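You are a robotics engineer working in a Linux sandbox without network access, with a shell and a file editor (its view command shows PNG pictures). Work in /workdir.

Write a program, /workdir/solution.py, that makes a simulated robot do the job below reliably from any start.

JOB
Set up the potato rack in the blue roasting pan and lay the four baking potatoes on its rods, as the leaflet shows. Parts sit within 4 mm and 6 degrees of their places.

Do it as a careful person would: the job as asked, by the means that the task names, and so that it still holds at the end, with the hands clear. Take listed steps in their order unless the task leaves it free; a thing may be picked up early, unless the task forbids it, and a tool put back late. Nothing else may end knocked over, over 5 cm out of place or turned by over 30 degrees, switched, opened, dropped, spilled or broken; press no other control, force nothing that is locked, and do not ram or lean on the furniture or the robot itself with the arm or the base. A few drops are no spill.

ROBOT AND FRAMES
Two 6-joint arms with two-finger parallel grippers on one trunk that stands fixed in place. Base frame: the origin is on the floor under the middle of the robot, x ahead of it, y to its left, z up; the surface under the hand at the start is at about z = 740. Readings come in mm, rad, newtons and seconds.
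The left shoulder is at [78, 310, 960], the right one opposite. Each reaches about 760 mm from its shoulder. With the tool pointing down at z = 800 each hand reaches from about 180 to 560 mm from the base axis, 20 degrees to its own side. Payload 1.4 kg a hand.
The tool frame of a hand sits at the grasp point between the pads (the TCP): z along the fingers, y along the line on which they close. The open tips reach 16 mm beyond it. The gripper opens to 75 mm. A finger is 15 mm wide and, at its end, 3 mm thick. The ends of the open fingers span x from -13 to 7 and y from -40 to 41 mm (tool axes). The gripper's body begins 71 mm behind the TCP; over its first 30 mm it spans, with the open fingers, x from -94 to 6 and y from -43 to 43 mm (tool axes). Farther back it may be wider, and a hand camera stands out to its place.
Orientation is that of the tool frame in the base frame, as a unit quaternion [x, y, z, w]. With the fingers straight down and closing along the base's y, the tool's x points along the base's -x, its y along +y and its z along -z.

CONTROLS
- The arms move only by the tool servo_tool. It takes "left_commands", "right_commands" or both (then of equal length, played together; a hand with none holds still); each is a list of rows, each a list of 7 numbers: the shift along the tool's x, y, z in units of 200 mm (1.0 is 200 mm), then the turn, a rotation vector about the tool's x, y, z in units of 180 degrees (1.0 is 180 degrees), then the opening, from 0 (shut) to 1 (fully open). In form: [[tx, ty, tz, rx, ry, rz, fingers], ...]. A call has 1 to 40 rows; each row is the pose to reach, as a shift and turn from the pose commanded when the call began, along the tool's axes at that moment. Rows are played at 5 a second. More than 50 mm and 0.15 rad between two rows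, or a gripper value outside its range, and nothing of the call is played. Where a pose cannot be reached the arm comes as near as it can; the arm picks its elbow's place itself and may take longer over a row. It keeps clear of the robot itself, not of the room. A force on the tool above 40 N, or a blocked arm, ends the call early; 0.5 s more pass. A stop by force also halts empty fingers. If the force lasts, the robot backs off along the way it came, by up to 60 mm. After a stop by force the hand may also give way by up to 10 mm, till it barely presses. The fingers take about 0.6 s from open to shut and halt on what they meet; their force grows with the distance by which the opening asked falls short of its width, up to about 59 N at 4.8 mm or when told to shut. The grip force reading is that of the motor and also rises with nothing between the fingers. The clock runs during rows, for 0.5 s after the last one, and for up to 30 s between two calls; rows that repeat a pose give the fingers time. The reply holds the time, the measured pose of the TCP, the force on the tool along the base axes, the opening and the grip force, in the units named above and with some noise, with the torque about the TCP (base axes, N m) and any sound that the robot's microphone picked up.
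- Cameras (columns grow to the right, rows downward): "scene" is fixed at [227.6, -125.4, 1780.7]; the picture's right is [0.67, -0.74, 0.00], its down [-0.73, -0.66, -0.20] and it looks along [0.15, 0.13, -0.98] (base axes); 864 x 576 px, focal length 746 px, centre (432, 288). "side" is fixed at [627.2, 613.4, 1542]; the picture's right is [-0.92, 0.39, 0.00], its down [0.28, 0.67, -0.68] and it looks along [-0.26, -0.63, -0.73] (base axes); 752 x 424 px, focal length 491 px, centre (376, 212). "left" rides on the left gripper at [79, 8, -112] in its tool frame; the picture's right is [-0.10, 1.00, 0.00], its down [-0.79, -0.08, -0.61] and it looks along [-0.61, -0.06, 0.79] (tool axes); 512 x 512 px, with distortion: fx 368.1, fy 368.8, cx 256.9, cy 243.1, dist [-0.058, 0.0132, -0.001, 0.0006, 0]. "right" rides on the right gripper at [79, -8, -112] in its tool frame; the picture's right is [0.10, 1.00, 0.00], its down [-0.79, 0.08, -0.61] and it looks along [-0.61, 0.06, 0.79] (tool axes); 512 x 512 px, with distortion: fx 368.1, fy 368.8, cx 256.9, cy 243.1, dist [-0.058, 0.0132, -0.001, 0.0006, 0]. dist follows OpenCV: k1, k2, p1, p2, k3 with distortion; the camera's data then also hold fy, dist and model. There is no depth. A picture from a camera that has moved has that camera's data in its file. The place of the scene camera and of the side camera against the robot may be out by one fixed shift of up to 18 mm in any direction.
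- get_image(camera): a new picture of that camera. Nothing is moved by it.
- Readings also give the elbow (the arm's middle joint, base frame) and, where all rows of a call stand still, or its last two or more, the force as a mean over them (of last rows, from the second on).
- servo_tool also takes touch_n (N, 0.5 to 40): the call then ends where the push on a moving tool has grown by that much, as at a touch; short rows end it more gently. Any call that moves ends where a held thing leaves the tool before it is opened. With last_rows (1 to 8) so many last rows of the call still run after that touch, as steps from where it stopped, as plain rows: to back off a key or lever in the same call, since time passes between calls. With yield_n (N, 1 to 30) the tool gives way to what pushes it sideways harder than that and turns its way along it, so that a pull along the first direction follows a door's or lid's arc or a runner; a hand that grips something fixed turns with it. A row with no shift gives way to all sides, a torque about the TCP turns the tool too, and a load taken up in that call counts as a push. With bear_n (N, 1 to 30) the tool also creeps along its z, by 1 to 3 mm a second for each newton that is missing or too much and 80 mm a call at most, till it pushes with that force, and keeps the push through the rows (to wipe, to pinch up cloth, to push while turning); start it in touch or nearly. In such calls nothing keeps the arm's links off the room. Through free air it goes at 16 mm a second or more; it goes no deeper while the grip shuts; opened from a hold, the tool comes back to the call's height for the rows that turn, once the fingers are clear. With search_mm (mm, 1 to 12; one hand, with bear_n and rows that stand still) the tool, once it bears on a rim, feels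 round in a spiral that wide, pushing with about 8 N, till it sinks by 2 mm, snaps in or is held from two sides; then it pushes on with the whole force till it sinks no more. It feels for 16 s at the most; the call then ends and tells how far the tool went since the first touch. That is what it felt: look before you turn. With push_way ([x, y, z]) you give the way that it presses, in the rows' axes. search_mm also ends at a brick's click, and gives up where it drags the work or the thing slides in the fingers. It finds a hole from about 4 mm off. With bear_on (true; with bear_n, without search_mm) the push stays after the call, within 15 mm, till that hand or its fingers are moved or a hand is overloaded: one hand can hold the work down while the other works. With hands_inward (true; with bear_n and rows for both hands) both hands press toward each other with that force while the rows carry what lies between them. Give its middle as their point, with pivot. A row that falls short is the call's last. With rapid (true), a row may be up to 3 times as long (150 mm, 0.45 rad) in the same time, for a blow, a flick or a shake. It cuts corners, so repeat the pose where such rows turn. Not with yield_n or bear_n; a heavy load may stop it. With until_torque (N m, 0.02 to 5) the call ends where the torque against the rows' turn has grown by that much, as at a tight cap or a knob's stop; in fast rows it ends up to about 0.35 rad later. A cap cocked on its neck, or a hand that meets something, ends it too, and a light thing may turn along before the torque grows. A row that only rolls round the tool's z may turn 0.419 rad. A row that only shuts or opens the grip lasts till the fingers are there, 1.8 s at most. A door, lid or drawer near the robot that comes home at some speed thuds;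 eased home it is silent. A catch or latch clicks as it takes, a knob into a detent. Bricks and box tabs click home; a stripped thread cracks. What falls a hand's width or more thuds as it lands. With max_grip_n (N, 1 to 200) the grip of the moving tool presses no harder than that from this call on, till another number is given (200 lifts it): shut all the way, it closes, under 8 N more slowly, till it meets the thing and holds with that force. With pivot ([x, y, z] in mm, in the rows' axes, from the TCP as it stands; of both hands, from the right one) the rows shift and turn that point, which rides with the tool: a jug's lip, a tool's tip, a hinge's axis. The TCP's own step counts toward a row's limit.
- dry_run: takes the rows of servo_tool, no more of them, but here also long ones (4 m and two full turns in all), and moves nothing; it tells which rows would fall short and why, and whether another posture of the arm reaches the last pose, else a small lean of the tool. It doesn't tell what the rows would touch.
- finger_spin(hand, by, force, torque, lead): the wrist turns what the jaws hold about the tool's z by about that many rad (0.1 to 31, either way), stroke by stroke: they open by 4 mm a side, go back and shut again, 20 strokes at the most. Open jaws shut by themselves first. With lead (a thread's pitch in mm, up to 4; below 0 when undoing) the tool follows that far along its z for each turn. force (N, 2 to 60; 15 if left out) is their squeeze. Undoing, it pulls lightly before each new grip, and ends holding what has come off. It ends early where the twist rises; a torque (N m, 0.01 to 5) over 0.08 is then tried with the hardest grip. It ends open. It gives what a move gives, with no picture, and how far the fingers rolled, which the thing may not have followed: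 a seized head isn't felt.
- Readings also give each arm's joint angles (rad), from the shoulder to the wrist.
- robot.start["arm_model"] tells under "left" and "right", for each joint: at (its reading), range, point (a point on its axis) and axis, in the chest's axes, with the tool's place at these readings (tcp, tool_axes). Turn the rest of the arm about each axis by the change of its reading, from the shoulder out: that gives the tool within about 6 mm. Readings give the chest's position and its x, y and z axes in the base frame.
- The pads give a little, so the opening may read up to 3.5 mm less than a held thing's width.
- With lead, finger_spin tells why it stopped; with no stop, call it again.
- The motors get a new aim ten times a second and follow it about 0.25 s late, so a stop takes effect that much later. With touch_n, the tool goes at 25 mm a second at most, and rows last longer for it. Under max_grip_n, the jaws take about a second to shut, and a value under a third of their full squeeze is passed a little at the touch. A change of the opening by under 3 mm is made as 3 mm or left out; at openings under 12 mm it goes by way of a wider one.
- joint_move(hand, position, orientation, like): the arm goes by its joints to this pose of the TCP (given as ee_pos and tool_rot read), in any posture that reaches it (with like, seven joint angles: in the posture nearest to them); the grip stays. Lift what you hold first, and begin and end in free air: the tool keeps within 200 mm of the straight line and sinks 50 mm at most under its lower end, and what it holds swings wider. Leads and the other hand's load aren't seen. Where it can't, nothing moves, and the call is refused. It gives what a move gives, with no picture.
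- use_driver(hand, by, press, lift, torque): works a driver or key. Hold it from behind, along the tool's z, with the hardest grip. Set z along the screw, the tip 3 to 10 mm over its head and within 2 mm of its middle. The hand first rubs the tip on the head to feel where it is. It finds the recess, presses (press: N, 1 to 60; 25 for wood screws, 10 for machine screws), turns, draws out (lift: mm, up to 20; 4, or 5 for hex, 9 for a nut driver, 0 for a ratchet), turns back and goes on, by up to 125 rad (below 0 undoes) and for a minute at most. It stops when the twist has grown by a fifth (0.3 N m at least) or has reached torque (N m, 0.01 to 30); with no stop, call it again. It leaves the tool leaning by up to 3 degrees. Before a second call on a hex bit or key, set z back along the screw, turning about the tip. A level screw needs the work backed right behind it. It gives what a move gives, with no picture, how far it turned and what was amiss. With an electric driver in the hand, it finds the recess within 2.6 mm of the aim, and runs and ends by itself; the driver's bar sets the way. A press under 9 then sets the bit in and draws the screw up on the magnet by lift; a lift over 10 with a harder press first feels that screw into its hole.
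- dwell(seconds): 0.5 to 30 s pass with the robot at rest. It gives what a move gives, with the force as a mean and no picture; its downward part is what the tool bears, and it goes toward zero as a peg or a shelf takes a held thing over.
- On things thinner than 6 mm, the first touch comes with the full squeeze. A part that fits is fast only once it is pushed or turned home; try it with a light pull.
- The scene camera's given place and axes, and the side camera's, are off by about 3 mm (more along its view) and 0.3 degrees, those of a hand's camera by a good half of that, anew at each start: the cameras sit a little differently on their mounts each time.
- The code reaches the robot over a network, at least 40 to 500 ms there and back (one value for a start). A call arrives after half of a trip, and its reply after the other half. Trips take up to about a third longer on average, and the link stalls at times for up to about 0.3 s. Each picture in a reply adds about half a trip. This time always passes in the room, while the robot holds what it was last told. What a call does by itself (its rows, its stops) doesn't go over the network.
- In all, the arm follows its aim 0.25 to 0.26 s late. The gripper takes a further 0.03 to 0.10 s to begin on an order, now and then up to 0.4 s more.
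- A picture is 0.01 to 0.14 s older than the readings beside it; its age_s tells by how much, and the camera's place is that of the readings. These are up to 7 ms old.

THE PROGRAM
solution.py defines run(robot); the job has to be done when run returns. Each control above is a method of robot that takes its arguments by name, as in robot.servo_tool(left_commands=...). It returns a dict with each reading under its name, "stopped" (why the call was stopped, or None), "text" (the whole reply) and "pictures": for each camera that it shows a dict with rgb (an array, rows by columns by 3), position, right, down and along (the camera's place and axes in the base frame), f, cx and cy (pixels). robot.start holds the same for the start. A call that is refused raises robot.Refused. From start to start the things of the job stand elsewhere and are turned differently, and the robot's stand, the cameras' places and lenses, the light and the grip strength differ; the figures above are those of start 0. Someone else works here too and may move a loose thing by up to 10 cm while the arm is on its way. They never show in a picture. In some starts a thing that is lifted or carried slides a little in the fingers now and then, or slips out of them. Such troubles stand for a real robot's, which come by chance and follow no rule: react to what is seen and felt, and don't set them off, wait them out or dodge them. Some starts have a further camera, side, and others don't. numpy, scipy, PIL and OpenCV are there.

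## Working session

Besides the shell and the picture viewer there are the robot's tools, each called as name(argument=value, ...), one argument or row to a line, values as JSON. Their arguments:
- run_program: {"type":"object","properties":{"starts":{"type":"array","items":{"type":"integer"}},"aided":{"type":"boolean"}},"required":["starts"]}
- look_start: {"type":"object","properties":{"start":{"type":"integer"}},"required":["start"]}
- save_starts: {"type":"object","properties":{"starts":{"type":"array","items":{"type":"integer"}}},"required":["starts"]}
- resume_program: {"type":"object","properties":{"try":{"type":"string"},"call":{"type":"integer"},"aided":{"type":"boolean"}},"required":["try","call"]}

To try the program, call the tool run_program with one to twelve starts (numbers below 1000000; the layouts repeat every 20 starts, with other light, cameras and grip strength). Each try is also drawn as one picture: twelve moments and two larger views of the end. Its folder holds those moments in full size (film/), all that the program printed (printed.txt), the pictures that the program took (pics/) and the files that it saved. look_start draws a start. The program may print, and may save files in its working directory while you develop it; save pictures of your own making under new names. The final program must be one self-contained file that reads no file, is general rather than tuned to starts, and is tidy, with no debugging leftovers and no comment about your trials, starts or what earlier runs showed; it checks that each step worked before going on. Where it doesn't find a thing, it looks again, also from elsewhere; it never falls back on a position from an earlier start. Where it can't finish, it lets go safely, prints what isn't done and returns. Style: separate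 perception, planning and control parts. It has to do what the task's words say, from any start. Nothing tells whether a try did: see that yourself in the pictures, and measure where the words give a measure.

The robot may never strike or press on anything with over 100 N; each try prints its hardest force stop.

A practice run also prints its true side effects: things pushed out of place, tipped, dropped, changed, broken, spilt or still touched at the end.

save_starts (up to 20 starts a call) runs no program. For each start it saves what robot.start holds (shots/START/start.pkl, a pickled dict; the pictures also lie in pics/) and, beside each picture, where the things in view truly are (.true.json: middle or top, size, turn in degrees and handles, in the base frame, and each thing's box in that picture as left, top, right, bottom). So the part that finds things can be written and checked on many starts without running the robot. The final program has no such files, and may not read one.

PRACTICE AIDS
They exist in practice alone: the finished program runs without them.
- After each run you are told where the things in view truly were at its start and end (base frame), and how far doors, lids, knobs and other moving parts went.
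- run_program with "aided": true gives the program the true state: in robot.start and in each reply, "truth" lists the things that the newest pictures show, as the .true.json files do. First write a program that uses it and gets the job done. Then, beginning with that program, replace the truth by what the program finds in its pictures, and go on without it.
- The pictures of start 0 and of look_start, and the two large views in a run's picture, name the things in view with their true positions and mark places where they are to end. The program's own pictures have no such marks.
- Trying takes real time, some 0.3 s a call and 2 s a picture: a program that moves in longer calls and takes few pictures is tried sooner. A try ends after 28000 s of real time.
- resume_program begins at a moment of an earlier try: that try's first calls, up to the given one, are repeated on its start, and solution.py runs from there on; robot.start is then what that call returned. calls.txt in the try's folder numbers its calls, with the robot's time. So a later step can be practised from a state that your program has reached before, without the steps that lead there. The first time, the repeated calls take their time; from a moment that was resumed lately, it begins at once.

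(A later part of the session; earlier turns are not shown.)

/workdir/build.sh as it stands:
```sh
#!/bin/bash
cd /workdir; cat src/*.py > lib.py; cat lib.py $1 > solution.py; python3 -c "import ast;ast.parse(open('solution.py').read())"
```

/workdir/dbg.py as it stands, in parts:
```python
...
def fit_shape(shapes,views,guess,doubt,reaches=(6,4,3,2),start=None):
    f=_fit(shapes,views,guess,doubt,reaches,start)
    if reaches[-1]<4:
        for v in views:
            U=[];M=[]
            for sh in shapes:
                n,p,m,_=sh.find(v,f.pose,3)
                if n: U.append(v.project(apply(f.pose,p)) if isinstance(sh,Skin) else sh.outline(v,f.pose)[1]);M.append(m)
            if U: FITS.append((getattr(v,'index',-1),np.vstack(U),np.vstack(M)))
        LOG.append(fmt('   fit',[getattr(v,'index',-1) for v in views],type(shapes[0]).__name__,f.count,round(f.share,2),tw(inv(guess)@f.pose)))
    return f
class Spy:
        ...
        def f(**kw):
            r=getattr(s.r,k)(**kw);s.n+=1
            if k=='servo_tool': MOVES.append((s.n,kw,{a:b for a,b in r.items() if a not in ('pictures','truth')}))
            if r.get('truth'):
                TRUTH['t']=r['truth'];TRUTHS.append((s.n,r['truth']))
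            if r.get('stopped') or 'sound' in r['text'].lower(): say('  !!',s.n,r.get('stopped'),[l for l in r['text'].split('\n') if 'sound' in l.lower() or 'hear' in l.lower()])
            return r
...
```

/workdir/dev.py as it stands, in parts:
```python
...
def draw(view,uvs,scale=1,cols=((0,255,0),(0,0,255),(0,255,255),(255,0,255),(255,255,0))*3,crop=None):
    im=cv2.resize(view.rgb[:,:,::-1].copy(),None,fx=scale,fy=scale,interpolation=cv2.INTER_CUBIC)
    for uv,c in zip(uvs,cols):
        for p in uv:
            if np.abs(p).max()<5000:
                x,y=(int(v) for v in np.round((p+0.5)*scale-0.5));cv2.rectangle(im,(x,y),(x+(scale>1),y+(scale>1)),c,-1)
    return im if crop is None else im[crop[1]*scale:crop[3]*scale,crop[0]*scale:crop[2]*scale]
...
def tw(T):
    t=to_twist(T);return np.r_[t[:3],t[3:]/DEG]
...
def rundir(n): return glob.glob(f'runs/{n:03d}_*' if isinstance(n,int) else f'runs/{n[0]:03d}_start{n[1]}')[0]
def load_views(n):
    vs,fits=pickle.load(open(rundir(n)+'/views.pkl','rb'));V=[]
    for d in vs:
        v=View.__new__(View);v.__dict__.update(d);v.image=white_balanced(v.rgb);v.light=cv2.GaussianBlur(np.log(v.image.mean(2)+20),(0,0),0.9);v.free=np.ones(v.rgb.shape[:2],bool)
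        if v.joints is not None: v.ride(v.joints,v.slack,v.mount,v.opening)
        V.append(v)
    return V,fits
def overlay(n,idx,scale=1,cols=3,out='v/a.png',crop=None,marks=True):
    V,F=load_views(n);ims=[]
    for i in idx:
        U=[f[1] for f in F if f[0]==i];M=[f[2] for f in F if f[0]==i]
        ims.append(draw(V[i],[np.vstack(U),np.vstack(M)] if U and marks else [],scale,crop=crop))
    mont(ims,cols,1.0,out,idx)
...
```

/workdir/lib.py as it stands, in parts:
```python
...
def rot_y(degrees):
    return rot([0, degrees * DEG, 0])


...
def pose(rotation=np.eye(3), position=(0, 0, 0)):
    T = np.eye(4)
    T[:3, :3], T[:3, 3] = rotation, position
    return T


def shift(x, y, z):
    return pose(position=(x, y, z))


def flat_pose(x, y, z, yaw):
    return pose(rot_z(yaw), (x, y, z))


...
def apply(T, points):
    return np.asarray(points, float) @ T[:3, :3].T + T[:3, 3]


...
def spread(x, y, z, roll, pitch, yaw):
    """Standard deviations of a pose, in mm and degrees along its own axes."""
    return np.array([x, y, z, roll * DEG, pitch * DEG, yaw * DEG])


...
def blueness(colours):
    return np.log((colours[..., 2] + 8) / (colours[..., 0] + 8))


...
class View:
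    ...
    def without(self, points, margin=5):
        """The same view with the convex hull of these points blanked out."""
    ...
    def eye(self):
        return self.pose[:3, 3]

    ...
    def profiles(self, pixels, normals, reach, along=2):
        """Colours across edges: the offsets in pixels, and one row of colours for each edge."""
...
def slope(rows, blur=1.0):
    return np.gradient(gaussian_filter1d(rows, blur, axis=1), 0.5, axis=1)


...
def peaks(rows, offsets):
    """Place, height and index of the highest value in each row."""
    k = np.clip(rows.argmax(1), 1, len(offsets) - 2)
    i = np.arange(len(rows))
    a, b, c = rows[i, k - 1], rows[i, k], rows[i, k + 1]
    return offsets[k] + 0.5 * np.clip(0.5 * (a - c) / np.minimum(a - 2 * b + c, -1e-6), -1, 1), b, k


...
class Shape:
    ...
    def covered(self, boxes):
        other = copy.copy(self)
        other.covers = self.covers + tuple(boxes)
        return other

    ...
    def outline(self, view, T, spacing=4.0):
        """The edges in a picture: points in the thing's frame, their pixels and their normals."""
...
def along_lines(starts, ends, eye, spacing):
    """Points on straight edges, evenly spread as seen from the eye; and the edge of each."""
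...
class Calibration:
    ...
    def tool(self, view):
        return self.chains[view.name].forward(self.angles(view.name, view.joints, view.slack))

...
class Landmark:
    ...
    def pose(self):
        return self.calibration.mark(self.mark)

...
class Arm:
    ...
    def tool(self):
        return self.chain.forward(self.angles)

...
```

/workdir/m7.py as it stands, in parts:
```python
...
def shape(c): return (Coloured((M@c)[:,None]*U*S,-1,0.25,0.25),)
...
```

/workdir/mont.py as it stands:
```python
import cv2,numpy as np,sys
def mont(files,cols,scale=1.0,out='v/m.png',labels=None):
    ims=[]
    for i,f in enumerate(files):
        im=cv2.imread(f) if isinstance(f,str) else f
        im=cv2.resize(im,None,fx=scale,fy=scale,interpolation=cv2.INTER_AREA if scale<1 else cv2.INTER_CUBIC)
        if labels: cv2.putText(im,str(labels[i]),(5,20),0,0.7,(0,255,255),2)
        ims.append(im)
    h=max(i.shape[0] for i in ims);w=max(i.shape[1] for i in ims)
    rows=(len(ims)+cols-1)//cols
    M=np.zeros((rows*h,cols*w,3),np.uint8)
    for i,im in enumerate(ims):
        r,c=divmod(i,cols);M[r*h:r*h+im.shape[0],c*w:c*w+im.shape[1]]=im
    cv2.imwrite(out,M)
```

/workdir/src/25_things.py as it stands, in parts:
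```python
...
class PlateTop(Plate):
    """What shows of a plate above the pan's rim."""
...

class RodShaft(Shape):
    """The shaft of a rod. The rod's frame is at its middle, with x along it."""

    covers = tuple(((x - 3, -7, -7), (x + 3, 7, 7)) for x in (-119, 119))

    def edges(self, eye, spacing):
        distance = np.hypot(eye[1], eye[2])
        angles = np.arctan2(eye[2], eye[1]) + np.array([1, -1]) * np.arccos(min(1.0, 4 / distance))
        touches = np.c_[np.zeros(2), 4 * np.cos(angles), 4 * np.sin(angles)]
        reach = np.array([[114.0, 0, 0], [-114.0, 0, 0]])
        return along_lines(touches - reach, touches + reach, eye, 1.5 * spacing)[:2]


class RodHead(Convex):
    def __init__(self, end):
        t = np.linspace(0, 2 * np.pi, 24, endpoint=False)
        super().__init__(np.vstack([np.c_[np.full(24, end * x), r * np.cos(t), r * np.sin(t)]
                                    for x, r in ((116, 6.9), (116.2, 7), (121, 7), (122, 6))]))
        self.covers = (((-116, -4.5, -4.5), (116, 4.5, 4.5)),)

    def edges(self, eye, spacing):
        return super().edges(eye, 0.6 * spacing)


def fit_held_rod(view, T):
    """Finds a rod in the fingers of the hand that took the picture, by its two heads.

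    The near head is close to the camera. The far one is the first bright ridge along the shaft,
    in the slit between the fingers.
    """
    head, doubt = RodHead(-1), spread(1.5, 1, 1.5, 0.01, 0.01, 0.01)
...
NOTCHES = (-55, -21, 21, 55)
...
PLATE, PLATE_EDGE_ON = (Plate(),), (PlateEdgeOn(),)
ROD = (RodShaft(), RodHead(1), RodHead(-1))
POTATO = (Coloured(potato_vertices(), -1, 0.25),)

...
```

```bash
cd /workdir; for s in 0 7 8; do echo == $s; grep -v "^   fit" runs/018_start$s/log.txt | sed -n '/rods done/,$p' | grep -v "in hand\|  sank"; done; echo == 10; tail -22 runs/018_start10/log.txt
```

```text
== 0
rods done
inspect 47 [-2.52  0.39 -1.13 13.02  0.42 -4.24]
inspect 48 [  -3.35   -0.86   -1.04   -0.62  -19.96 -174.84]
inspect 49 [-1.95 -1.89 -0.69 12.98 -0.25  2.99]
inspect 50 [  -5.59    1.65   -0.77   -0.16  -20.31 -177.86]
MOVE right 2 (38, 52) [-12. -38.   4.]
potato seen 51 [-0.9   3.55  3.03  0.84 -0.32  0.23]
potato seen 52 [-0.39 -0.4   0.18  0.09 -0.39 -0.08]
pan seen False
sunk 2 [-0.38  0.16  3.02  0.31  0.33 -0.92] ('TRUE', [38.1, 49.7, 69.0], -1, 1)
settled [-0.38 -0.37  2.63  0.77  0.22 -1.04] ('TRUE', [39.1, 49.7, 68.0], -1, 1)
laid 60 (38, 52) False [-1.11  0.19  2.01  0.81  0.31 -1.03] ('TRUE', [1.1, -2.3, 0.0], -1, 1)
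MOVE left 1 (38, -52) [ 56.  30. 161.]
potato seen 61 [ 0.44  0.11  0.5  -0.62  0.7  -0.23]
potato seen 62 [ 1.09  0.5  -0.17 -0.    0.56 -0.14]
pan seen False
TROUBLE the potato isn't where the fingers took it
== 7
rods done
inspect 50 [-3.29 -3.1  -0.85 12.99 -0.35  3.53]
inspect 51 [-8.83 -1.4  -0.17 13.03  0.31 -3.73]
inspect 52 [  -5.27   -5.55   -0.3    -0.64  -19.91 -174.52]
inspect 53 [  -7.81   -0.57   -0.31   -0.19  -20.18 -177.16]
MOVE right 0 (38, 52) [-15. -32.   4.]
potato seen 54 [-3.11  4.63  2.62  1.26 -0.61  0.26]
potato seen 55 [-0.56  0.56  1.13  0.05 -0.23 -0.26]
pan seen False
sunk 2 [-0.51  0.26  2.66 -0.31  0.85  0.67] ('TRUE', [38.7, 48.8, 69.0], 1, 1)
settled [-1.27 -0.18  2.38 -1.21 -1.73  0.29] ('TRUE', [38.8, 47.8, 68.0], 2, 2)
laid 63 (38, 52) False [-2.22 -0.22  1.65 -1.15 -1.64  0.48] ('TRUE', [0.8, -4.2, 0.0], 2, 2)
MOVE left 2 (-38, 52) [ 48.  18. 169.]
potato seen 64 [-0.85 -0.97 -1.18 -0.42  0.66 -0.16]
potato seen 65 [ 0.21  0.27 -0.3   0.18  0.41 -0.18]
pan seen [ 1.24  0.27  0.38 -0.04 -0.12  0.01]
sunk 2 [ 0.23 -0.32  2.23  0.04 -0.18  0.33] ('TRUE', [-38.8, 53.4, 69.0], 1, 2)
settled [ 2.25 -0.84  1.62  0.87  4.92  0.46] ('TRUE', [-38.9, 54.4, 68.0], 2, 3)
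laid 73 (38, 52) True [-3.95 -0.42  1.09 -0.26 -1.27  0.13] ('TRUE', [0.8, -4.2, 0.0], 2, 2)
laid 73 (-38, 52) True [ 2.72 -0.47  0.38  0.38  4.3   0.83] ('TRUE', [-0.9, 2.4, 0.0], 2, 3)
MOVE right 2 (38, -52) [-12. -25.   3.]
potato seen 74 [ 3.78  1.98  1.78  0.39 -1.08 -0.28]
potato seen 75 [-0.68  0.69  0.15  0.16 -0.02  0.21]
pan seen [ 0.08  0.6   0.73  0.09 -0.04  0.04]
sunk 2 [ 0.77 -0.08  2.05  0.56  0.04 -0.89] ('TRUE', [38.8, -52.4, 69.0], 0, 1)
settled [ 1.82 -0.24  0.7   1.18  4.25 -0.9 ] ('TRUE', [38.7, -51.4, 68.0], 0, 4)
laid 83 (38, 52) False [-4.86  0.04 -0.04 -0.16 -1.14  0.15] ('TRUE', [0.8, -4.2, 0.0], 1, 2)
laid 83 (38, -52) True [ 1.73 -2.52  0.03  0.85  3.62 -0.1 ] ('TRUE', [0.7, 0.6, 0.0], 0, 4)
MOVE left 3 (-38, -52) [ 56.  30. 161.]
potato seen 84 [-1.34  0.44 -1.1  -0.32  0.36 -0.17]
potato seen 85 [ 0.42 -0.24  0.74  0.03  0.21  0.09]
pan seen [ 1.63 -0.55  1.75 -0.16 -0.21  0.02]
sunk 2 [ 0.97 -0.02  5.31  0.81 -1.22 -0.02] ('TRUE', [-38.5, -50.8, 72.0], 1, 4)
settled [-0.3  -2.98  1.7  -1.05  1.13  2.34] ('TRUE', [-36.5, -51.7, 68.0], 3, 2)
laid 93 (38, 52) True [-3.84 -2.85  0.21 -2.03 -1.17  1.16] ('TRUE', [0.8, -4.2, 0.0], 1, 2)
laid 93 (38, -52) False [ 2.88 -2.72  0.79  0.78  3.49 -0.16] ('TRUE', [0.7, 0.6, 0.0], 0, 4)
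laid 93 (-38, -52) True [-0.48 -2.87  0.43 -0.89  0.41  2.53] ('TRUE', [1.5, 0.3, 0.0], 3, 2)
MOVE left 1 (-38, 52) [ -3. -38.   1.]
potato seen 94 [ 0.09 -0.24  0.13  0.08 -0.89  0.35]
potato seen 95 [-0.33 -0.37 -0.37  0.11 -0.35 -0.08]
pan seen [ 0.79  0.39  0.01 -0.   -0.06  0.04]
sunk 2 [ 1.56  2.81  4.96  1.37 -0.71  0.33] ('TRUE', [-36.5, 48.6, 69.0], 1, 7)
settled [ 3.57  1.84  2.98  5.23  2.5  -1.66] ('TRUE', [-36.5, 48.6, 69.0], 1, 6)
sunk 2 [ 0.75  0.13  5.5   2.13 -0.4  -0.22] ('TRUE', [-36.3, 46.6, 69.0], 3, 7)
settled [5.49 2.65 1.81 6.04 3.39 1.22] ('TRUE', [-36.3, 46.6, 69.0], 3, 7)
sunk 2 [ 0.96  1.31  7.08  1.93 -0.17  1.5 ] ('TRUE', [-35.5, 48.6, 74.0], 3, 6)
settled [ 4.64  2.53  1.37  9.18  4.87 -1.54] ('TRUE', [-36.4, 47.6, 68.0], 0, 10)
sunk 2 [ 1.24  1.06  4.91  1.96 -1.38  0.51] ('TRUE', [-36.4, 47.6, 69.0], 2, 6)
TROUBLE the potato hasn't stayed on the rods
== 8
rods done
inspect 47 [-3.47  1.71 -3.05 13.06  0.31 -3.71]
inspect 48 [-1.45  1.51 -0.97 12.99 -0.29  3.47]
inspect 49 [  -2.19    2.4    -2.2    -0.29  -20.24 -177.22]
inspect 50 [  -5.3     3.27   -0.4    -0.82  -19.83 -174.07]
MOVE left 2 (38, -52) [ 48.  26. 166.]
potato seen 51 [ 0.63  0.46  0.33 -0.25  0.61  0.15]
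potato seen 52 [ 0.96  0.05 -0.89  0.03  0.12  0.05]
pan seen False
sunk 2 [-1.2  -2.64  4.58  0.15  0.33 -0.17] ('TRUE', [37.0, -51.0, 69.0], 1, 2)
settled [-0.39 -1.71  3.92  0.58  2.04 -0.19] ('TRUE', [37.0, -50.0, 69.0], 1, 1)
laid 60 (38, -52) False [ 0.3  -1.41  2.08  0.73  1.93 -0.13] ('TRUE', [-1.0, 2.0, 1.0], 1, 1)
MOVE left 3 (38, 52) [ 38.  23. 171.]
potato seen 61 [-0.65 -0.11  0.78 -0.28  0.59 -0.17]
potato seen 62 [ 2.12  0.71 -2.27 -0.03  0.18  0.03]
pan seen [-0.49 -0.38 -0.27 -0.04  0.07 -0.01]
sunk 2 [0.33 0.5  1.3  0.57 0.57 0.23] ('TRUE', [38.0, 53.0, 69.0], 2, 2)
settled [ 0.47  1.24  0.32 -0.18  0.42  0.36] ('TRUE', [37.0, 53.0, 68.0], 2, 2)
laid 70 (38, -52) False [ 0.15 -1.32  2.44  0.71  1.93 -0.12] ('TRUE', [-1.0, 2.0, 1.0], 1, 0)
laid 70 (38, 52) True [ 1.21 -2.73 -0.07 -1.55 -0.38  1.58] ('TRUE', [-1.0, 1.0, 0.0], 2, 2)
MOVE left 1 (-38, -52) [ -6. -38.   2.]
potato seen 71 [0.44 0.34 2.94 0.19 0.05 0.46]
potato seen 72 [-1.7  -0.92 -2.06  0.27 -0.17  0.11]
pan seen False
sunk 2 [0.88 1.93 4.38 0.67 0.08 0.31] ('TRUE', [-44.0, -52.0, 70.0], 1, 1)
settled [ -0.24   3.43   1.87 -13.86  -1.69  -0.74] ('TRUE', [-42.0, -51.0, 67.0], 1, 16)
sunk 2 [ 0.92  0.81  2.72 -0.37  0.04  0.44] ('TRUE', [-30.0, -51.0, 72.0], 2, 2)
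settled [ 0.56 -0.39  1.06 16.34  3.53 -0.31] ('TRUE', [-36.0, -51.0, 68.0], 1, 16)
sunk 2 [0.96 1.9  3.43 0.99 0.08 0.46] ('TRUE', [-46.0, -52.0, 70.0], 2, 0)
settled [ -0.22   2.25   1.4  -17.23  -1.19   0.9 ] ('TRUE', [-42.0, -51.0, 67.0], 2, 19)
sunk 2 [ 0.6  -0.    3.53 -1.41  0.58  0.77] ('TRUE', [-32.0, -51.0, 72.0], 2, 3)
settled [ 0.77 -0.43  0.97 16.69  3.19  0.12] ('TRUE', [-37.0, -52.0, 68.0], 1, 16)
laid 95 (-38, -52) True [ 0.16  2.17 -0.   16.67  4.8   0.36] ('TRUE', [1.0, 0.0, 0.0], 1, 16)
laid 95 (38, -52) False [ 0.18 -2.12  4.19  0.54  1.98 -0.1 ] ('TRUE', [0.0, 1.0, 0.0], 1, 2)
laid 95 (38, 52) True [ 0.57 -2.33  0.3  -2.43 -0.15  1.21] ('TRUE', [0.0, 1.0, 0.0], 2, 2)
MOVE left 0 (-38, 52) [ -9. -32.   3.]
potato seen 96 [ 0.71  1.27  1.74  0.19 -0.73  0.49]
potato seen 97 [-2.17 -1.2  -2.02 -0.04 -0.14 -0.13]
pan seen False
sunk 0 [-1.03 -0.37  2.36  0.26 -0.98 -0.16] ('TRUE', [-42.0, 52.0, 69.0], 2, 1)
settled [-0.88  0.31  0.98 -1.6  -0.5  -0.21] ('TRUE', [-41.0, 52.0, 68.0], 2, 3)
laid 103 (-38, 52) True [ 0.31 -0.43 -0.69 -1.63  1.46  1.89] ('TRUE', [-3.0, 0.0, 0.0], 2, 3)
laid 103 (-38, -52) True [ 0.39  2.4  -0.51 16.65  5.1   0.24] ('TRUE', [1.0, 0.0, 0.0], 1, 16)
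laid 103 (38, -52) False [-0.1  -1.67  2.79  0.67  1.94 -0.08] ('TRUE', [0.0, 1.0, 0.0], 1, 2)
laid 103 (38, 52) True [ 0.77 -3.   -0.16 -2.38 -0.42  1.57] ('TRUE', [0.0, 1.0, 0.0], 2, 2)
potatoes done
== 10
  sank 22.9 20.8 0.0
   fit [24] RodHead 49 0.6 [-0.72 -0.08  0.8  -0.    0.    0.  ]
   fit [24] RodHead 47 0.58 [-0.16 -0.01  0.16  0.    0.    0.  ]
rod in hand 24 47 0.58 [ 0.37  0.27 -0.23  0.   -0.3   0.  ]
   fit [24] PlateTop 335 0.88 [ 3.56  0.21 -1.36  0.85 -0.   -0.23]
plate seen 24 [ 3.56 -0.27 -1.37]
sunk [0.25 0.61 1.73 0.24 1.97 2.8 ] ('TRUE', [-22.0, 1.0, 48.0], 0, 16)
left ('TRUE', [-22.0, 1.0, 48.0], 0, 9)
   fit [26] Wooden 79 0.86 [-2.47 -0.32 -2.14  0.03  0.13 -0.11]
   fit [27] RodHead 64 0.77 [-0.97 -0.12  0.81  0.    0.    0.  ]
   fit [27] RodHead 66 0.8 [ 0.05  0.03 -0.05 -0.    0.    0.  ]
rod in hand 27 66 0.8 [-2.07 -1.14  1.08 -0.    1.1   0.  ]
   fit [28] RodHead 69 0.79 [ 0.05  0.11 -0.04 -0.    0.   -0.  ]
   fit [28] RodHead 78 0.9 [ 0.69  0.08 -0.5  -0.    0.   -0.  ]
rod in hand 28 78 0.9 [ 0.06  0.18 -0.47 -0.    4.   -0.  ]
   fit [28] PanRim 68 0.92 [ 0.21  0.57 -0.53  0.15  0.07 -0.02]
pan seen 28 [-0.15  0.28 -0.48  0.1   0.06  0.  ]
   fit [29] RodHead 69 0.8 [ 0.63 -0.15 -0.72 -0.    0.    0.  ]
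   fit [29] RodHead 63 0.73 [ 0.05  0.01 -0.04 -0.    0.    0.  ]
rod in hand 29 63 0.73 [ 0.84  0.21 -0.2  -0.   -0.3   0.  ]
   fit [29] PlateTop 146 0.56 [-0.76 -2.16 -0.54  0.5   0.28 -0.19]
TROUBLE the plate isn't where it was
```

```bash
cd /workdir && tail -12 runs/018_start0/log.txt; python3 - <<'E'
from dev import *
overlay((18,10),[28,29],1,2,'v/b.png')
V,F=load_views((18,0));n=len(V);print(n)
overlay((18,0),[54,55,56,n-3,n-2,n-1],1,3,'v/a.png')
E
```

```text
   fit [64] Skin 67 0.84 [-0.  0.  0. -0. -0.  0.]
potato in hand 64 [-0.02  0.04  0.03  0.05  0.04 -0.04]
   fit [64] PanRim 21 0.95 [ 1.52  1.03  0.26  0.   -0.11  0.11]
pan seen False
   fit [65] Skin 73 0.45 [-0.21  0.08 -0.04 -0.36  0.17 -0.2 ]
   fit [65] Skin 74 0.45 [-0.21  0.08 -0.04 -0.36  0.17 -0.19]
   fit [65] Skin 74 0.45 [-0.22  0.08 -0.04 -0.36  0.17 -0.2 ]
   fit [65] Skin 74 0.45 [-0.32  0.05 -0.06 -0.39  0.19 -0.19]
   fit [65] Skin 73 0.45 [-0.14  0.11 -0.02 -0.44  0.16 -0.23]
   fit [65] Skin 56 0.35 [ 0.21 -0.1   0.33  3.45 -0.55  0.78]
   fit [65] Skin 76 0.47 [-0.11  0.11 -0.   -0.27  0.14 -0.17]
TROUBLE the potato isn't where the fingers took it66
```

View /workdir/v/a.png

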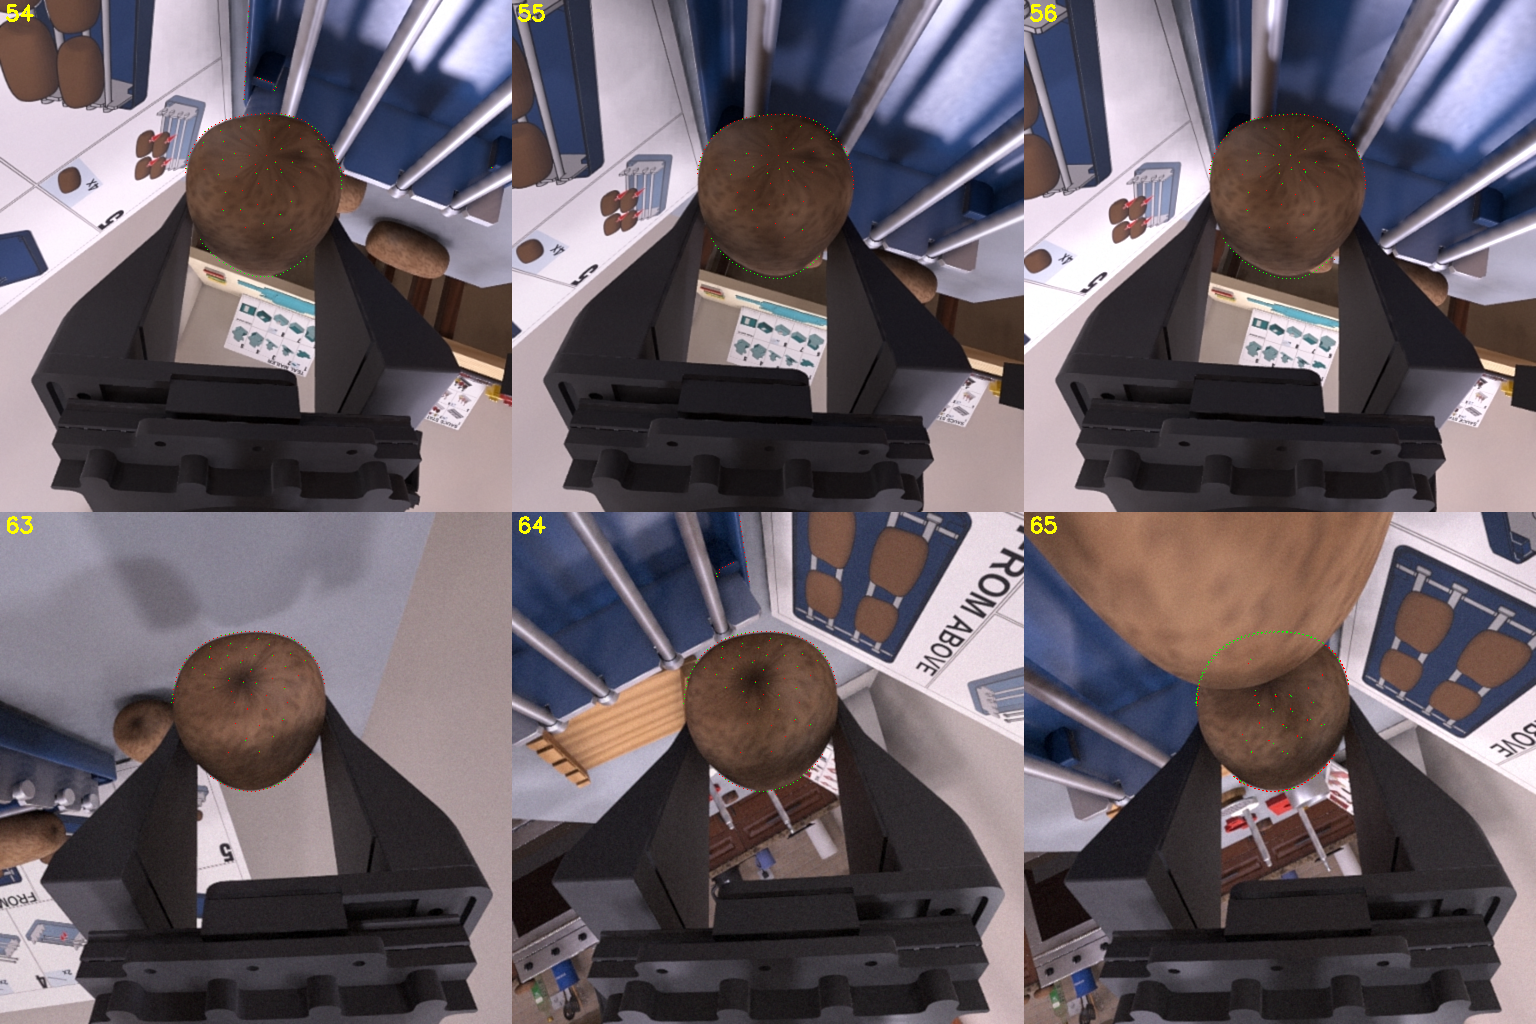

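View /workdir/v/b.png

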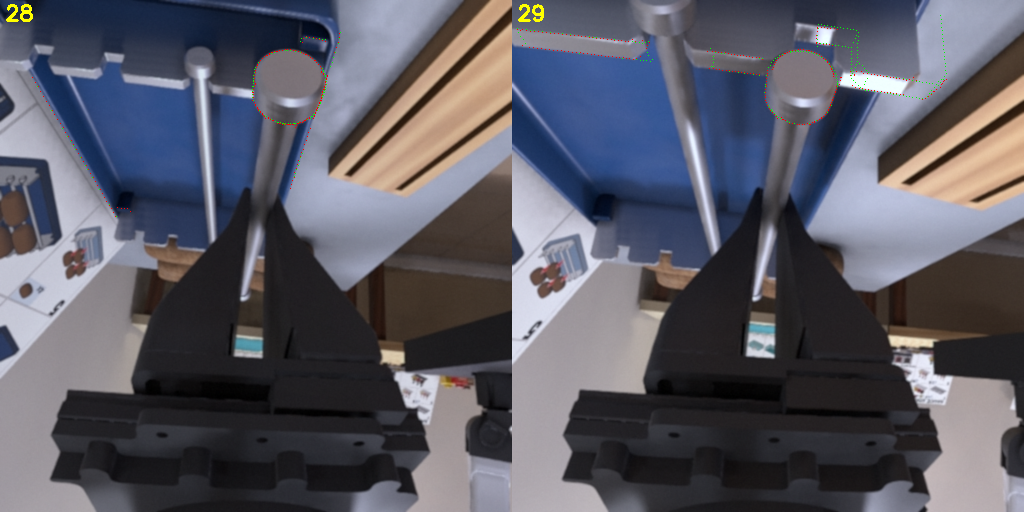

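```bash
cd /workdir && head -c 1500 runs/018_start8/log.txt | grep -v "^   fit"; grep "^chi" runs/018_start*/log.txt; grep -v "^   fit" runs/018_start10/log.txt | head -30; python3 - <<'E'
from dev import *
overlay((18,8),[55,57,65,67,74,76,78,99,101],1,3,'v/a.png',marks=False)
E
```

```text
runs/018_start0/log.txt:chi [2.47 0.93 2.11 1.06 1.34 0.8  1.97 2.61 2.03 1.63 1.21 1.04 0.75] pan [539.36 -58.5  738.94   0.     0.    -1.65] [([535.0, -57.0, 754.0], -91.0, 0)]
runs/018_start10/log.txt:chi [1.61 1.48 1.09 1.9  1.11 2.9  1.67 1.01 1.32 1.03 2.98 1.08 2.62] pan [591.31 -89.25 739.84   0.     0.     1.21] [([585.0, -100.0, 754.0], -90.0, 0)]
runs/018_start7/log.txt:chi [2.49 1.53 1.09 1.4  1.51 3.49 0.95 1.78 2.12 0.98 1.02 1.48 1.82] pan [ 568.58 -108.93  740.98    0.      0.     -4.87] [([574.0, -107.0, 754.0], -94.0, 0)]
runs/018_start8/log.txt:chi [0.92 3.72 3.09 0.98 2.84 2.32 1.23 4.92 0.75 1.69 2.02] pan [565.58  49.5  739.34   0.     0.     0.18] [([575.0, 46.0, 754.0], -90.0, 0)]
chi [1.61 1.48 1.09 1.9  1.11 2.9  1.67 1.01 1.32 1.03 2.98 1.08 2.62] pan [591.31 -89.25 739.84   0.     0.     1.21] [([585.0, -100.0, 754.0], -90.0, 0)]
offsets left [-1.11  0.11  0.81 -0.7  -0.04 -2.27] [ 0.22 -0.99 -0.16 -0.06  0.05  0.06] [0.14 0.02 0.06 0.03 0.06 0.07]
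offsets right [ 1.61 -0.89  1.39 -4.33  0.51 -0.75] [-0.56 -0.26 -1.59 -0.06 -0.13 -0.08] [0.17 0.   0.03 0.05 0.05 0.07]
aligned 0 [ 2.65  0.49 64.77  0.32 -5.27  0.03] ('TRUE', [-1.0, -110.0, 70.0], 0, 5)
  sunk 14.6 34.7 [-0.8, -0.9, 0.6]
  sunk 11.0 23.8 [-0.9, 0.0, -1.4]
  sunk 8.1 15.6 [0.2, -0.7, 0.7]
seated [ 2.43  0.65 -1.55  0.24 -0.42 -0.05] [-3.2, -0.2, -0.8]
left [-3.18 -0.28  2.49  0.06 -0.29 -0.03] ('TRUE', [-1.0, -111.0, 30.0], 0, 0)
aligned 1 [ 1.5  -1.77 62.85 -1.03 -5.4  -0.12] ('TRUE', [-3.0, 109.0, 68.0], 0, 5)
  sunk 10.3 37.4 [0.1, -0.1, 0.6]
  sunk 12.9 24.5 [-0.2, 1.4, -0.9]
  sunk 7.5 17.0 [-1.2, 2.6, -0.7]
seated [ 2.75 -0.3  -0.29 -0.17 -0.96  0.12] [-2.6, 1.0, -1.3]
left [-0.15  0.16 -0.78 -0.5   0.25  0.11] ('TRUE', [-1.0, 110.0, 30.0], 0, 0)
plates done
rod in hand 21 69 0.84 [-2.16 -1.77  0.03  0.    0.7   0.  ]
rod in hand 22 80 0.98 [-0.1   0.12  0.51  0.   -0.3   0.  ]
pan seen 22 [ 1.56 -0.12  0.82  0.   -0.13  0.03]
rod in hand 23 74 0.9 [0.06 0.31 0.41 0.   0.   0.  ]
plate seen 23 [ 3.62  0.01 -1.65]
aligned 0 -8 [ 0.66 -5.39 22.92 -1.99 -0.32  0.37] ('TRUE', [-16.0, 1.0, 69.0], 0, 19)
  sank 22.9 20.8 0.0
rod in hand 24 47 0.58 [ 0.37  0.27 -0.23  0.   -0.3   0.  ]
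plate seen 24 [ 3.56 -0.27 -1.37]
sunk [0.25 0.61 1.73 0.24 1.97 2.8 ] ('TRUE', [-22.0, 1.0, 48.0], 0, 16)
left ('TRUE', [-22.0, 1.0, 48.0], 0, 9)
rod in hand 27 66 0.8 [-2.07 -1.14  1.08 -0.    1.1   0.  ]
rod in hand 28 78 0.9 [ 0.06  0.18 -0.47 -0.    4.   -0.  ]
pan seen 28 [-0.15  0.28 -0.48  0.1   0.06  0.  ]
```

View /workdir/v/a.png

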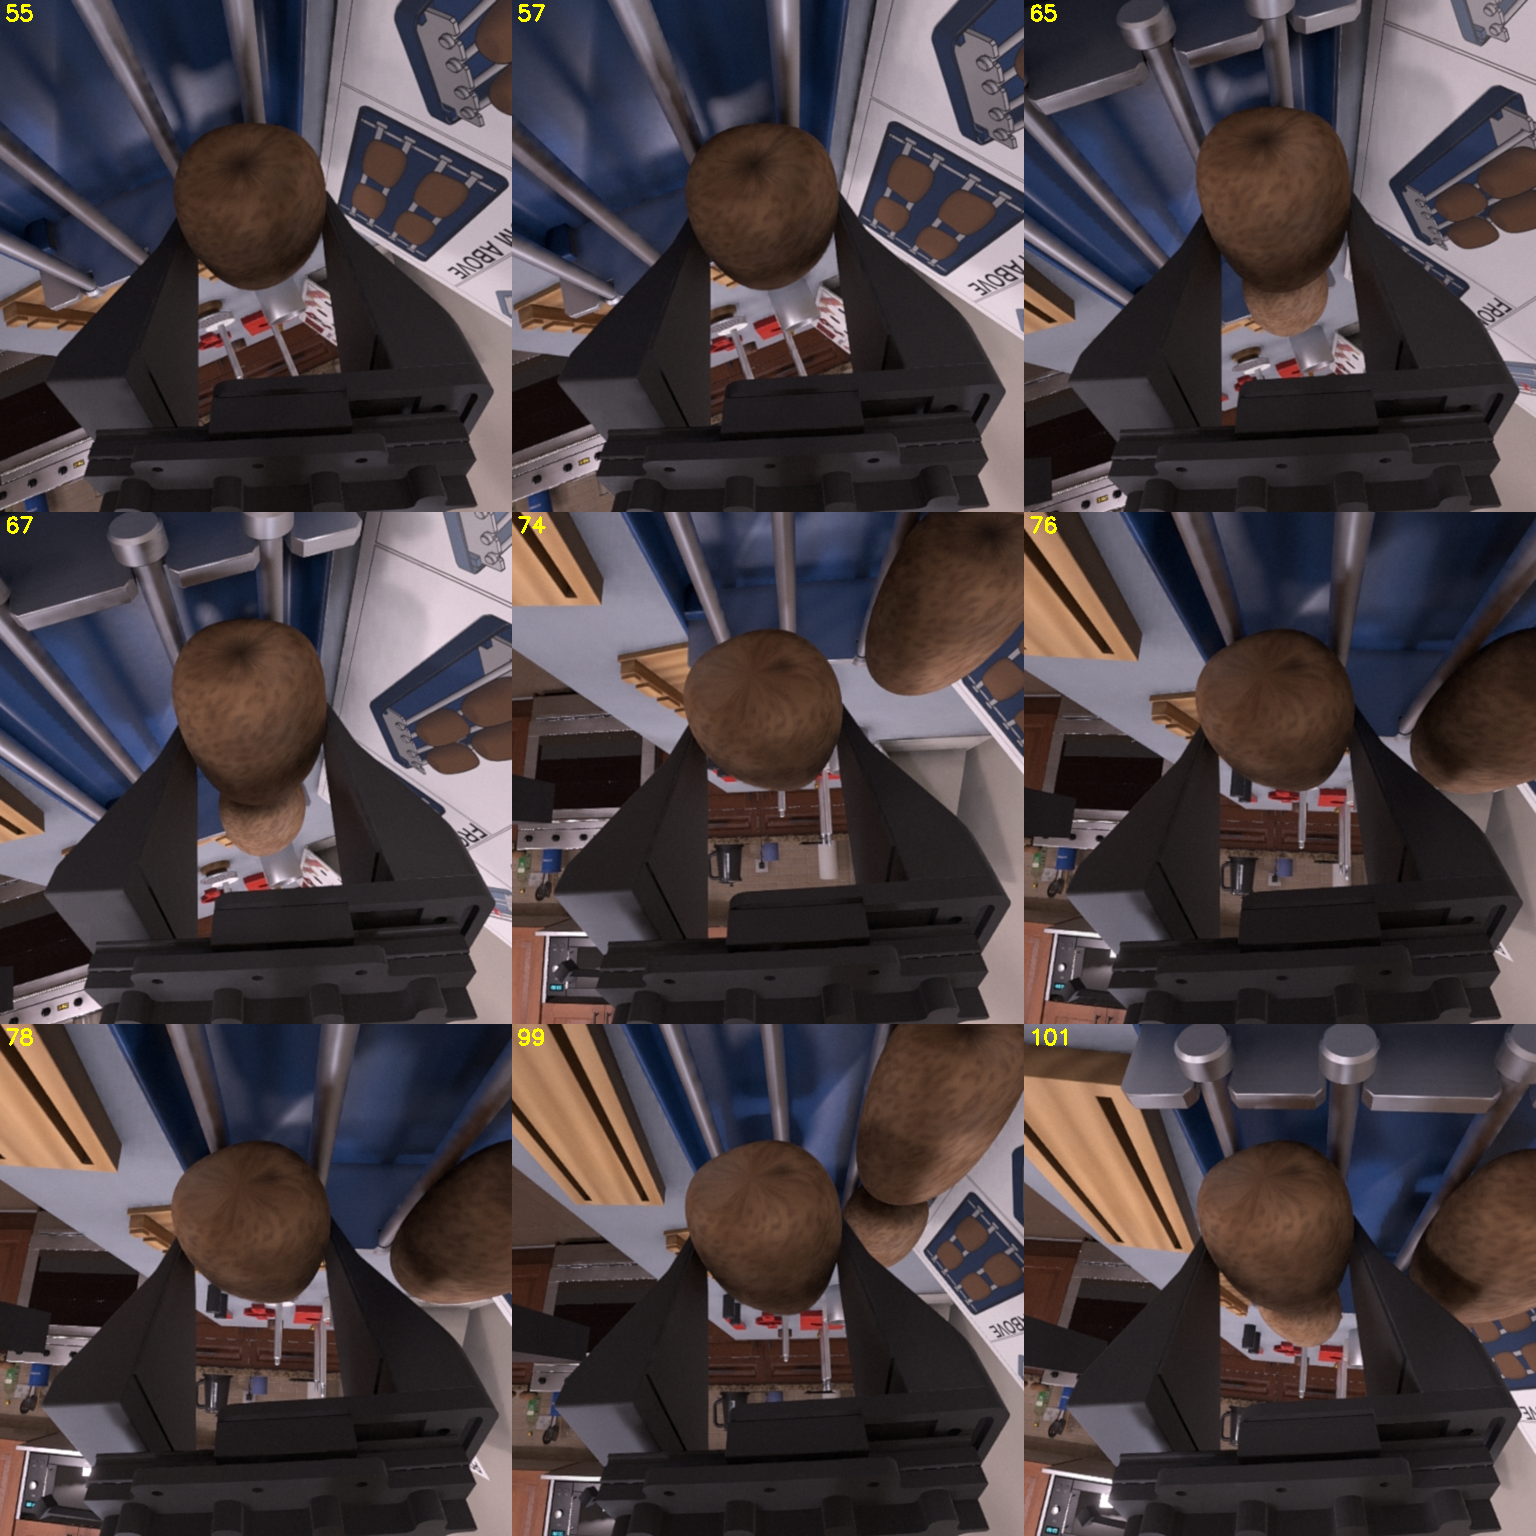

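```bash
cd /workdir && python3 - <<'E'
import re
s=open('src/25_things.py').read()
old=s[s.index("class RodShaft(Shape):"):s.index("class RodHead")]
new='''class RodShaft(Shape):
    """The shaft of a rod over the blue pan. The rod's frame is at its middle, with x along it."""

    def edges(self, eye, spacing):
        distance = np.hypot(eye[1], eye[2])
        angles = np.arctan2(eye[2], eye[1]) + np.array([1, -1]) * np.arccos(min(1.0, 4 / distance))
        touches = np.c_[np.zeros(2), 4 * np.cos(angles), 4 * np.sin(angles)]
        reach = np.array([[102.0, 0, 0], [-102.0, 0, 0]])
        return along_lines(touches - reach, touches + reach, eye, 1.5 * spacing)[:2]

    def match(self, view, pixels, normals, reach):
        if reach < 5:
            return super().match(view, pixels, normals, reach)
        offsets, colours = view.profiles(pixels, normals, reach + 2)
        found, rise, _ = peaks(slope(blueness(colours), 2.0) * (np.abs(offsets) <= reach), offsets)
        return found, rise > 0.04


class Placed(Shape):
    """A shape as a part of a larger thing."""

    def __init__(self, shape, T):
        self.shape, self.pose = shape, T

    def find(self, view, T, reach):
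        sought, points, pixels, normals = self.shape.find(view, T @ self.pose, reach)
        return sought, apply(self.pose, points), pixels, normals


'''
s=s.replace(old,new).replace("ROD = (RodShaft(), RodHead(1), RodHead(-1))\n","")
open('src/25_things.py','w').write(s)
s=open('dbg.py').read()
s=s.replace("isinstance(sh,Skin) else","isinstance(sh,(Skin,Placed)) else")
open('dbg.py','w').write(s)
E
./build.sh; cat > s5.py <<'E'
from dev import *
import sys,time
def rack_shapes(rods,plates):
    S=[Placed(RodShaft(),flat_pose(x,0,47.5,90)) for x in rods]
    for side in (1,-1):
        covers=[((x-7,-125-110*side,37),(x+7,125-110*side,51)) for x in rods]
        S.append(Placed(PlateTop().covered(covers),shift(0,110*side,3.5)))
    return S
S=rack_shapes(NOTCHES,None)
def case(st,pan0):
    run=(18,st);V,F=load_views(run);L=[l for l in open(rundir(run)+'/log.txt') if not l.startswith('   fit')]
    laid={};ims=[];idx=[];pan=flat_pose(*pan0)
    for k,l in enumerate(L):
        if l.startswith('MOVE'):
            place=eval(l[l.index('('):l.index(')')+1]);first=True
            if l.split()[1]=='right' and (-38,52) in laid and st==7: laid.pop((-38,52))
        if l.startswith('laid'): laid[eval(l[l.index('('):l.index(')')+1])]=1
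        if l.startswith('potato in hand') and k+1<len(L) and (L[k+1].startswith('sunk') or L[k+1].startswith('  sank') or L[k+1].startswith('pan seen')):
            i=int(l.split()[3]);v=V[i];tool=v.pose@inv(v.mount)
            w=v.without(apply(tool@shift(0,0,7)@pose(rot_y(-28)),POTATO[0].vertices),12)
            for p in laid: w=w.without(apply(pan@flat_pose(*p,68,90),POTATO[0].vertices),12)
            t=time.time();f=fit_shape(S,[w],pan,spread(4,3,3,0.7,0.7,0.7),(22,14,8,5,3,2))
            sd=np.sqrt(np.diag(inv(f.information+np.diag(spread(4,3,3,0.7,0.7,0.7)**-2))))
            c=apply(tool,(0,0,7))
            print(i,v.name[0],place,f.count,round(f.share,2),'corr at potato',apply(inv(f.pose),c)-apply(inv(pan),c),tw(inv(pan)@f.pose)[3:],'sd',sd[:3],round(time.time()-t,2),L[k+1].strip()[:110] if L[k+1].startswith('sunk') else '')
            if L[k+1].startswith('sunk'):
                U=[];M=[]
                for sh in S:
                    U.append(sh.shape.outline(w,f.pose@sh.pose)[1]);M.append(sh.find(w,f.pose,2)[2])
                ims.append(draw(v,[np.vstack(U),np.vstack(M)],1,crop=(0,0,512,340)));idx.append(i)
    mont(ims[:9],3,1.0,f'v/r{st}.png',idx)
case(8,(565.58,49.5,739.34,0.18));case(7,(568.58,-108.93,740.98,-4.87));case(0,(539.36,-58.5,738.94,-1.65))
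E
python3 s5.py
```

```text
54 l (38, -52) 113 0.56 corr at potato [ 3.61 -1.63 -2.77] [-0.23  0.14 -0.13] sd [0.17 0.58 0.4 ] 0.05 
55 l (38, -52) 69 0.43 corr at potato [ 4.47 -0.94 -0.49] [-0.56  1.22  0.56] sd [0.29 0.96 0.28] 0.05 
58 l (38, -52) 60 0.42 corr at potato [ 4.09 -0.67 -0.11] [-0.46  1.78  0.51] sd [0.23 1.03 0.19] 0.05 sunk 2 [-1.2  -2.64  4.58  0.15  0.33 -0.17] ('TRUE', [37.0, -51.0, 69.0], 1, 2)
64 l (38, 52) 101 0.49 corr at potato [-7.64  0.53  5.4 ] [-0.41  0.79  0.47] sd [0.4  0.63 0.57] 0.06 
65 l (38, 52) 147 0.57 corr at potato [-3.85  3.51  9.23] [-0.73 -0.17  0.68] sd [0.48 0.59 0.7 ] 0.06 
68 l (38, 52) 186 0.69 corr at potato [-2.67  3.34  7.88] [-0.33 -1.09  1.21] sd [0.42 0.54 0.65] 0.06 sunk 2 [0.33 0.5  1.3  0.57 0.57 0.23] ('TRUE', [38.0, 53.0, 69.0], 2, 2)
74 l (-38, -52) 34 0.46 corr at potato [  0.14  -0.09 -11.72] [0.   0.55 0.48] sd [0.57 1.86 0.73] 0.05 
75 l (-38, -52) 22 0.33 corr at potato [ 1.44  0.3  -3.13] [0.09 0.14 0.34] sd [0.55 3.   0.65] 0.04 
78 l (-38, -52) 28 0.4 corr at potato [ 0.19  0.52 -3.61] [0.19 0.15 0.49] sd [0.54 3.   0.62] 0.04 sunk 2 [0.88 1.93 4.38 0.67 0.08 0.31] ('TRUE', [-44.0, -52.0, 70.0], 1, 1)
80 l (-38, -52) 25 0.4 corr at potato [-7.09  0.34 -1.92] [0.15 0.67 0.26] sd [0.31 3.   0.27] 0.04 
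83 l (-38, -52) 35 0.56 corr at potato [-6.88 -0.14  1.02] [-0.31 -0.57  0.36] sd [0.23 3.   0.15] 0.04 sunk 2 [ 0.92  0.81  2.72 -0.37  0.04  0.44] ('TRUE', [-30.0, -51.0, 72.0], 2, 2)
85 l (-38, -52) 31 0.52 corr at potato [ 1.91  0.08 -8.6 ] [-0.45 -2.65  0.89] sd [0.21 3.   0.23] 0.04 
88 l (-38, -52) 30 0.45 corr at potato [ 2.16 -0.05 -7.2 ] [-0.69 -3.13  0.97] sd [0.19 3.   0.2 ] 0.05 sunk 2 [0.96 1.9  3.43 0.99 0.08 0.46] ('TRUE', [-46.0, -52.0, 70.0], 2, 0)
90 l (-38, -52) 24 0.39 corr at potato [-5.92 -0.18 -2.59] [-0.21  0.07  0.1 ] sd [0.3  3.   0.25] 0.05 
93 l (-38, -52) 30 0.41 corr at potato [-5.29 -0.39 -0.51] [-0.45 -0.02  0.17] sd [0.28 3.   0.22] 0.05 sunk 2 [ 0.6  -0.    3.53 -1.41  0.58  0.77] ('TRUE', [-32.0, -51.0, 72.0], 2, 3)
99 l (-38, 52) 20 0.38 corr at potato [  4.18   0.34 -11.1 ] [ 0.32  0.46 -0.72] sd [0.82 3.   1.21] 0.04 
100 l (-38, 52) 150 0.58 corr at potato [ 2.41 -2.84  0.93] [ 0.48  0.59 -0.12] sd [0.58 0.64 0.8 ] 0.05 
101 l (-38, 52) 188 0.89 corr at potato [-2.21 -0.63  2.36] [-0.73  0.26  0.19] sd [0.39 0.49 0.76] 0.05 sunk 0 [-1.03 -0.37  2.36  0.26 -0.98 -0.16] ('TRUE', [-42.0, 52.0, 69.0], 2, 1)
57 r (38, 52) 104 0.54 corr at potato [-6.27 -3.9  -1.54] [ 0.74 -0.04  0.71] sd [0.19 0.78 0.38] 0.05 
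58 r (38, 52) 61 0.37 corr at potato [-6.1   3.22  5.57] [1.47 3.78 1.54] sd [0.27 1.08 0.32] 0.05 
61 r (38, 52) 46 0.29 corr at potato [-3.06  3.01  4.84] [1.64 1.   1.04] sd [0.24 1.11 0.24] 0.05 sunk 2 [-0.51  0.26  2.66 -0.31  0.85  0.67] ('TRUE', [38.7, 48.8, 69.0], 1, 1)
67 l (-38, 52) 50 0.45 corr at potato [ 5.07 -0.78 -2.37] [0.15 0.01 0.08] sd [0.42 0.5  0.36] 0.05 
68 l (-38, 52) 162 0.81 corr at potato [-0.93  0.17 -0.85] [-0.38 -0.09  0.42] sd [0.41 0.29 0.32] 0.06 
71 l (-38, 52) 216 0.89 corr at potato [-0.86  0.44 -1.74] [-0.51 -0.27  0.51] sd [0.38 0.43 0.73] 0.05 sunk 2 [ 0.23 -0.32  2.23  0.04 -0.18  0.33] ('TRUE', [-38.8, 53.4, 69.0], 1, 2)
77 r (38, -52) 135 0.61 corr at potato [-8.63 -3.51  2.68] [0.53 1.14 0.62] sd [0.37 0.55 0.52] 0.05 
78 r (38, -52) 175 0.66 corr at potato [-2.18 -3.91  3.56] [-0.63 -1.91 -1.27] sd [0.47 0.53 0.65] 0.05 
81 r (38, -52) 197 0.72 corr at potato [-1.68 -2.52  2.31] [-1.04 -2.24 -1.55] sd [0.44 0.49 0.63] 0.05 sunk 2 [ 0.77 -0.08  2.05  0.56  0.04 -0.89] ('TRUE', [38.8, -52.4, 69.0], 0, 1)
87 l (-38, -52) 44 0.35 corr at potato [ 6.08 -5.63 -4.41] [ 0.62 -0.54  0.39] sd [0.52 1.41 0.7 ] 0.04 
88 l (-38, -52) 39 0.4 corr at potato [ 6.56  0.34 -2.65] [ 0.06 -0.6   0.52] sd [0.35 3.   0.3 ] 0.04 
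91 l (-38, -52) 39 0.38 corr at potato [ 6.65 -0.04 -0.26] [-0.24 -1.37  0.49] sd [0.29 3.   0.21] 0.04 sunk 2 [ 0.97 -0.02  5.31  0.81 -1.22 -0.02] ('TRUE', [-38.5, -50.8, 72.0], 1, 4)
97 l (-38, 52) 27 0.34 corr at potato [ 6.28  0.59 -8.58] [ 0.39  0.22 -0.3 ] sd [0.66 3.   1.06] 0.04 
98 l (-38, 52) 223 0.86 corr at potato [-0.86 -1.4  -0.89] [-0.59  0.08  0.54] sd [0.41 0.4  0.69] 0.05 
101 l (-38, 52) 226 0.87 corr at potato [-0.8   0.07 -1.29] [-0.34  0.09  0.4 ] sd [0.36 0.36 0.63] 0.05 sunk 2 [ 1.56  2.81  4.96  1.37 -0.71  0.33] ('TRUE', [-36.5, 48.6, 69.0], 1, 7)
103 l (-38, 52) 220 0.87 corr at potato [-1.16 -1.5  -3.19] [-1.34  0.02  0.39] sd [0.42 0.4  0.69] 0.05 
106 l (-38, 52) 191 0.84 corr at potato [-0.33 -0.25 -1.63] [-1.08  0.07  0.3 ] sd [0.39 0.41 0.73] 0.05 sunk 2 [ 0.75  0.13  5.5   2.13 -0.4  -0.22] ('TRUE', [-36.3, 46.6, 69.0], 3, 7)
108 l (-38, 52) 216 0.84 corr at potato [-1.05 -1.15 -2.85] [-1.18  0.17  0.27] sd [0.45 0.44 0.73] 0.05 
111 l (-38, 52) 212 0.83 corr at potato [-0.68 -0.16 -2.33] [-0.95  0.04  0.36] sd [0.39 0.4  0.73] 0.05 sunk 2 [ 0.96  1.31  7.08  1.93 -0.17  1.5 ] ('TRUE', [-35.5, 48.6, 74.0], 3, 6)
113 l (-38, 52) 214 0.79 corr at potato [-0.95 -1.34 -2.05] [-1.47  0.3   0.24] sd [0.39 0.36 0.63] 0.06 
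116 l (-38, 52) 186 0.85 corr at potato [-0.2  -0.01 -1.53] [-1.19  0.34 -0.05] sd [0.43 0.47 0.68] 0.05 sunk 2 [ 1.24  1.06  4.91  1.96 -1.38  0.51] ('TRUE', [-36.4, 47.6, 69.0], 2, 6)
54 r (38, 52) 103 0.54 corr at potato [-7.96 -3.55  0.73] [0.43 0.56 0.75] sd [0.21 0.8  0.53] 0.05 
55 r (38, 52) 60 0.38 corr at potato [-7.04 -0.13 -1.2 ] [0.41 0.25 0.65] sd [0.21 1.43 0.17] 0.05 
58 r (38, 52) 71 0.44 corr at potato [-1.39 -1.19  5.35] [-0.04  0.35  0.68] sd [0.21 0.91 0.25] 0.05 sunk 2 [-0.38  0.16  3.02  0.31  0.33 -0.92] ('TRUE', [38.1, 49.7, 69.0], -1, 1)
64 l (38, -52) 103 0.59 corr at potato [ 5.73 -3.45  1.17] [-0.29 -0.43  0.47] sd [0.21 0.62 0.75] 0.05 
```

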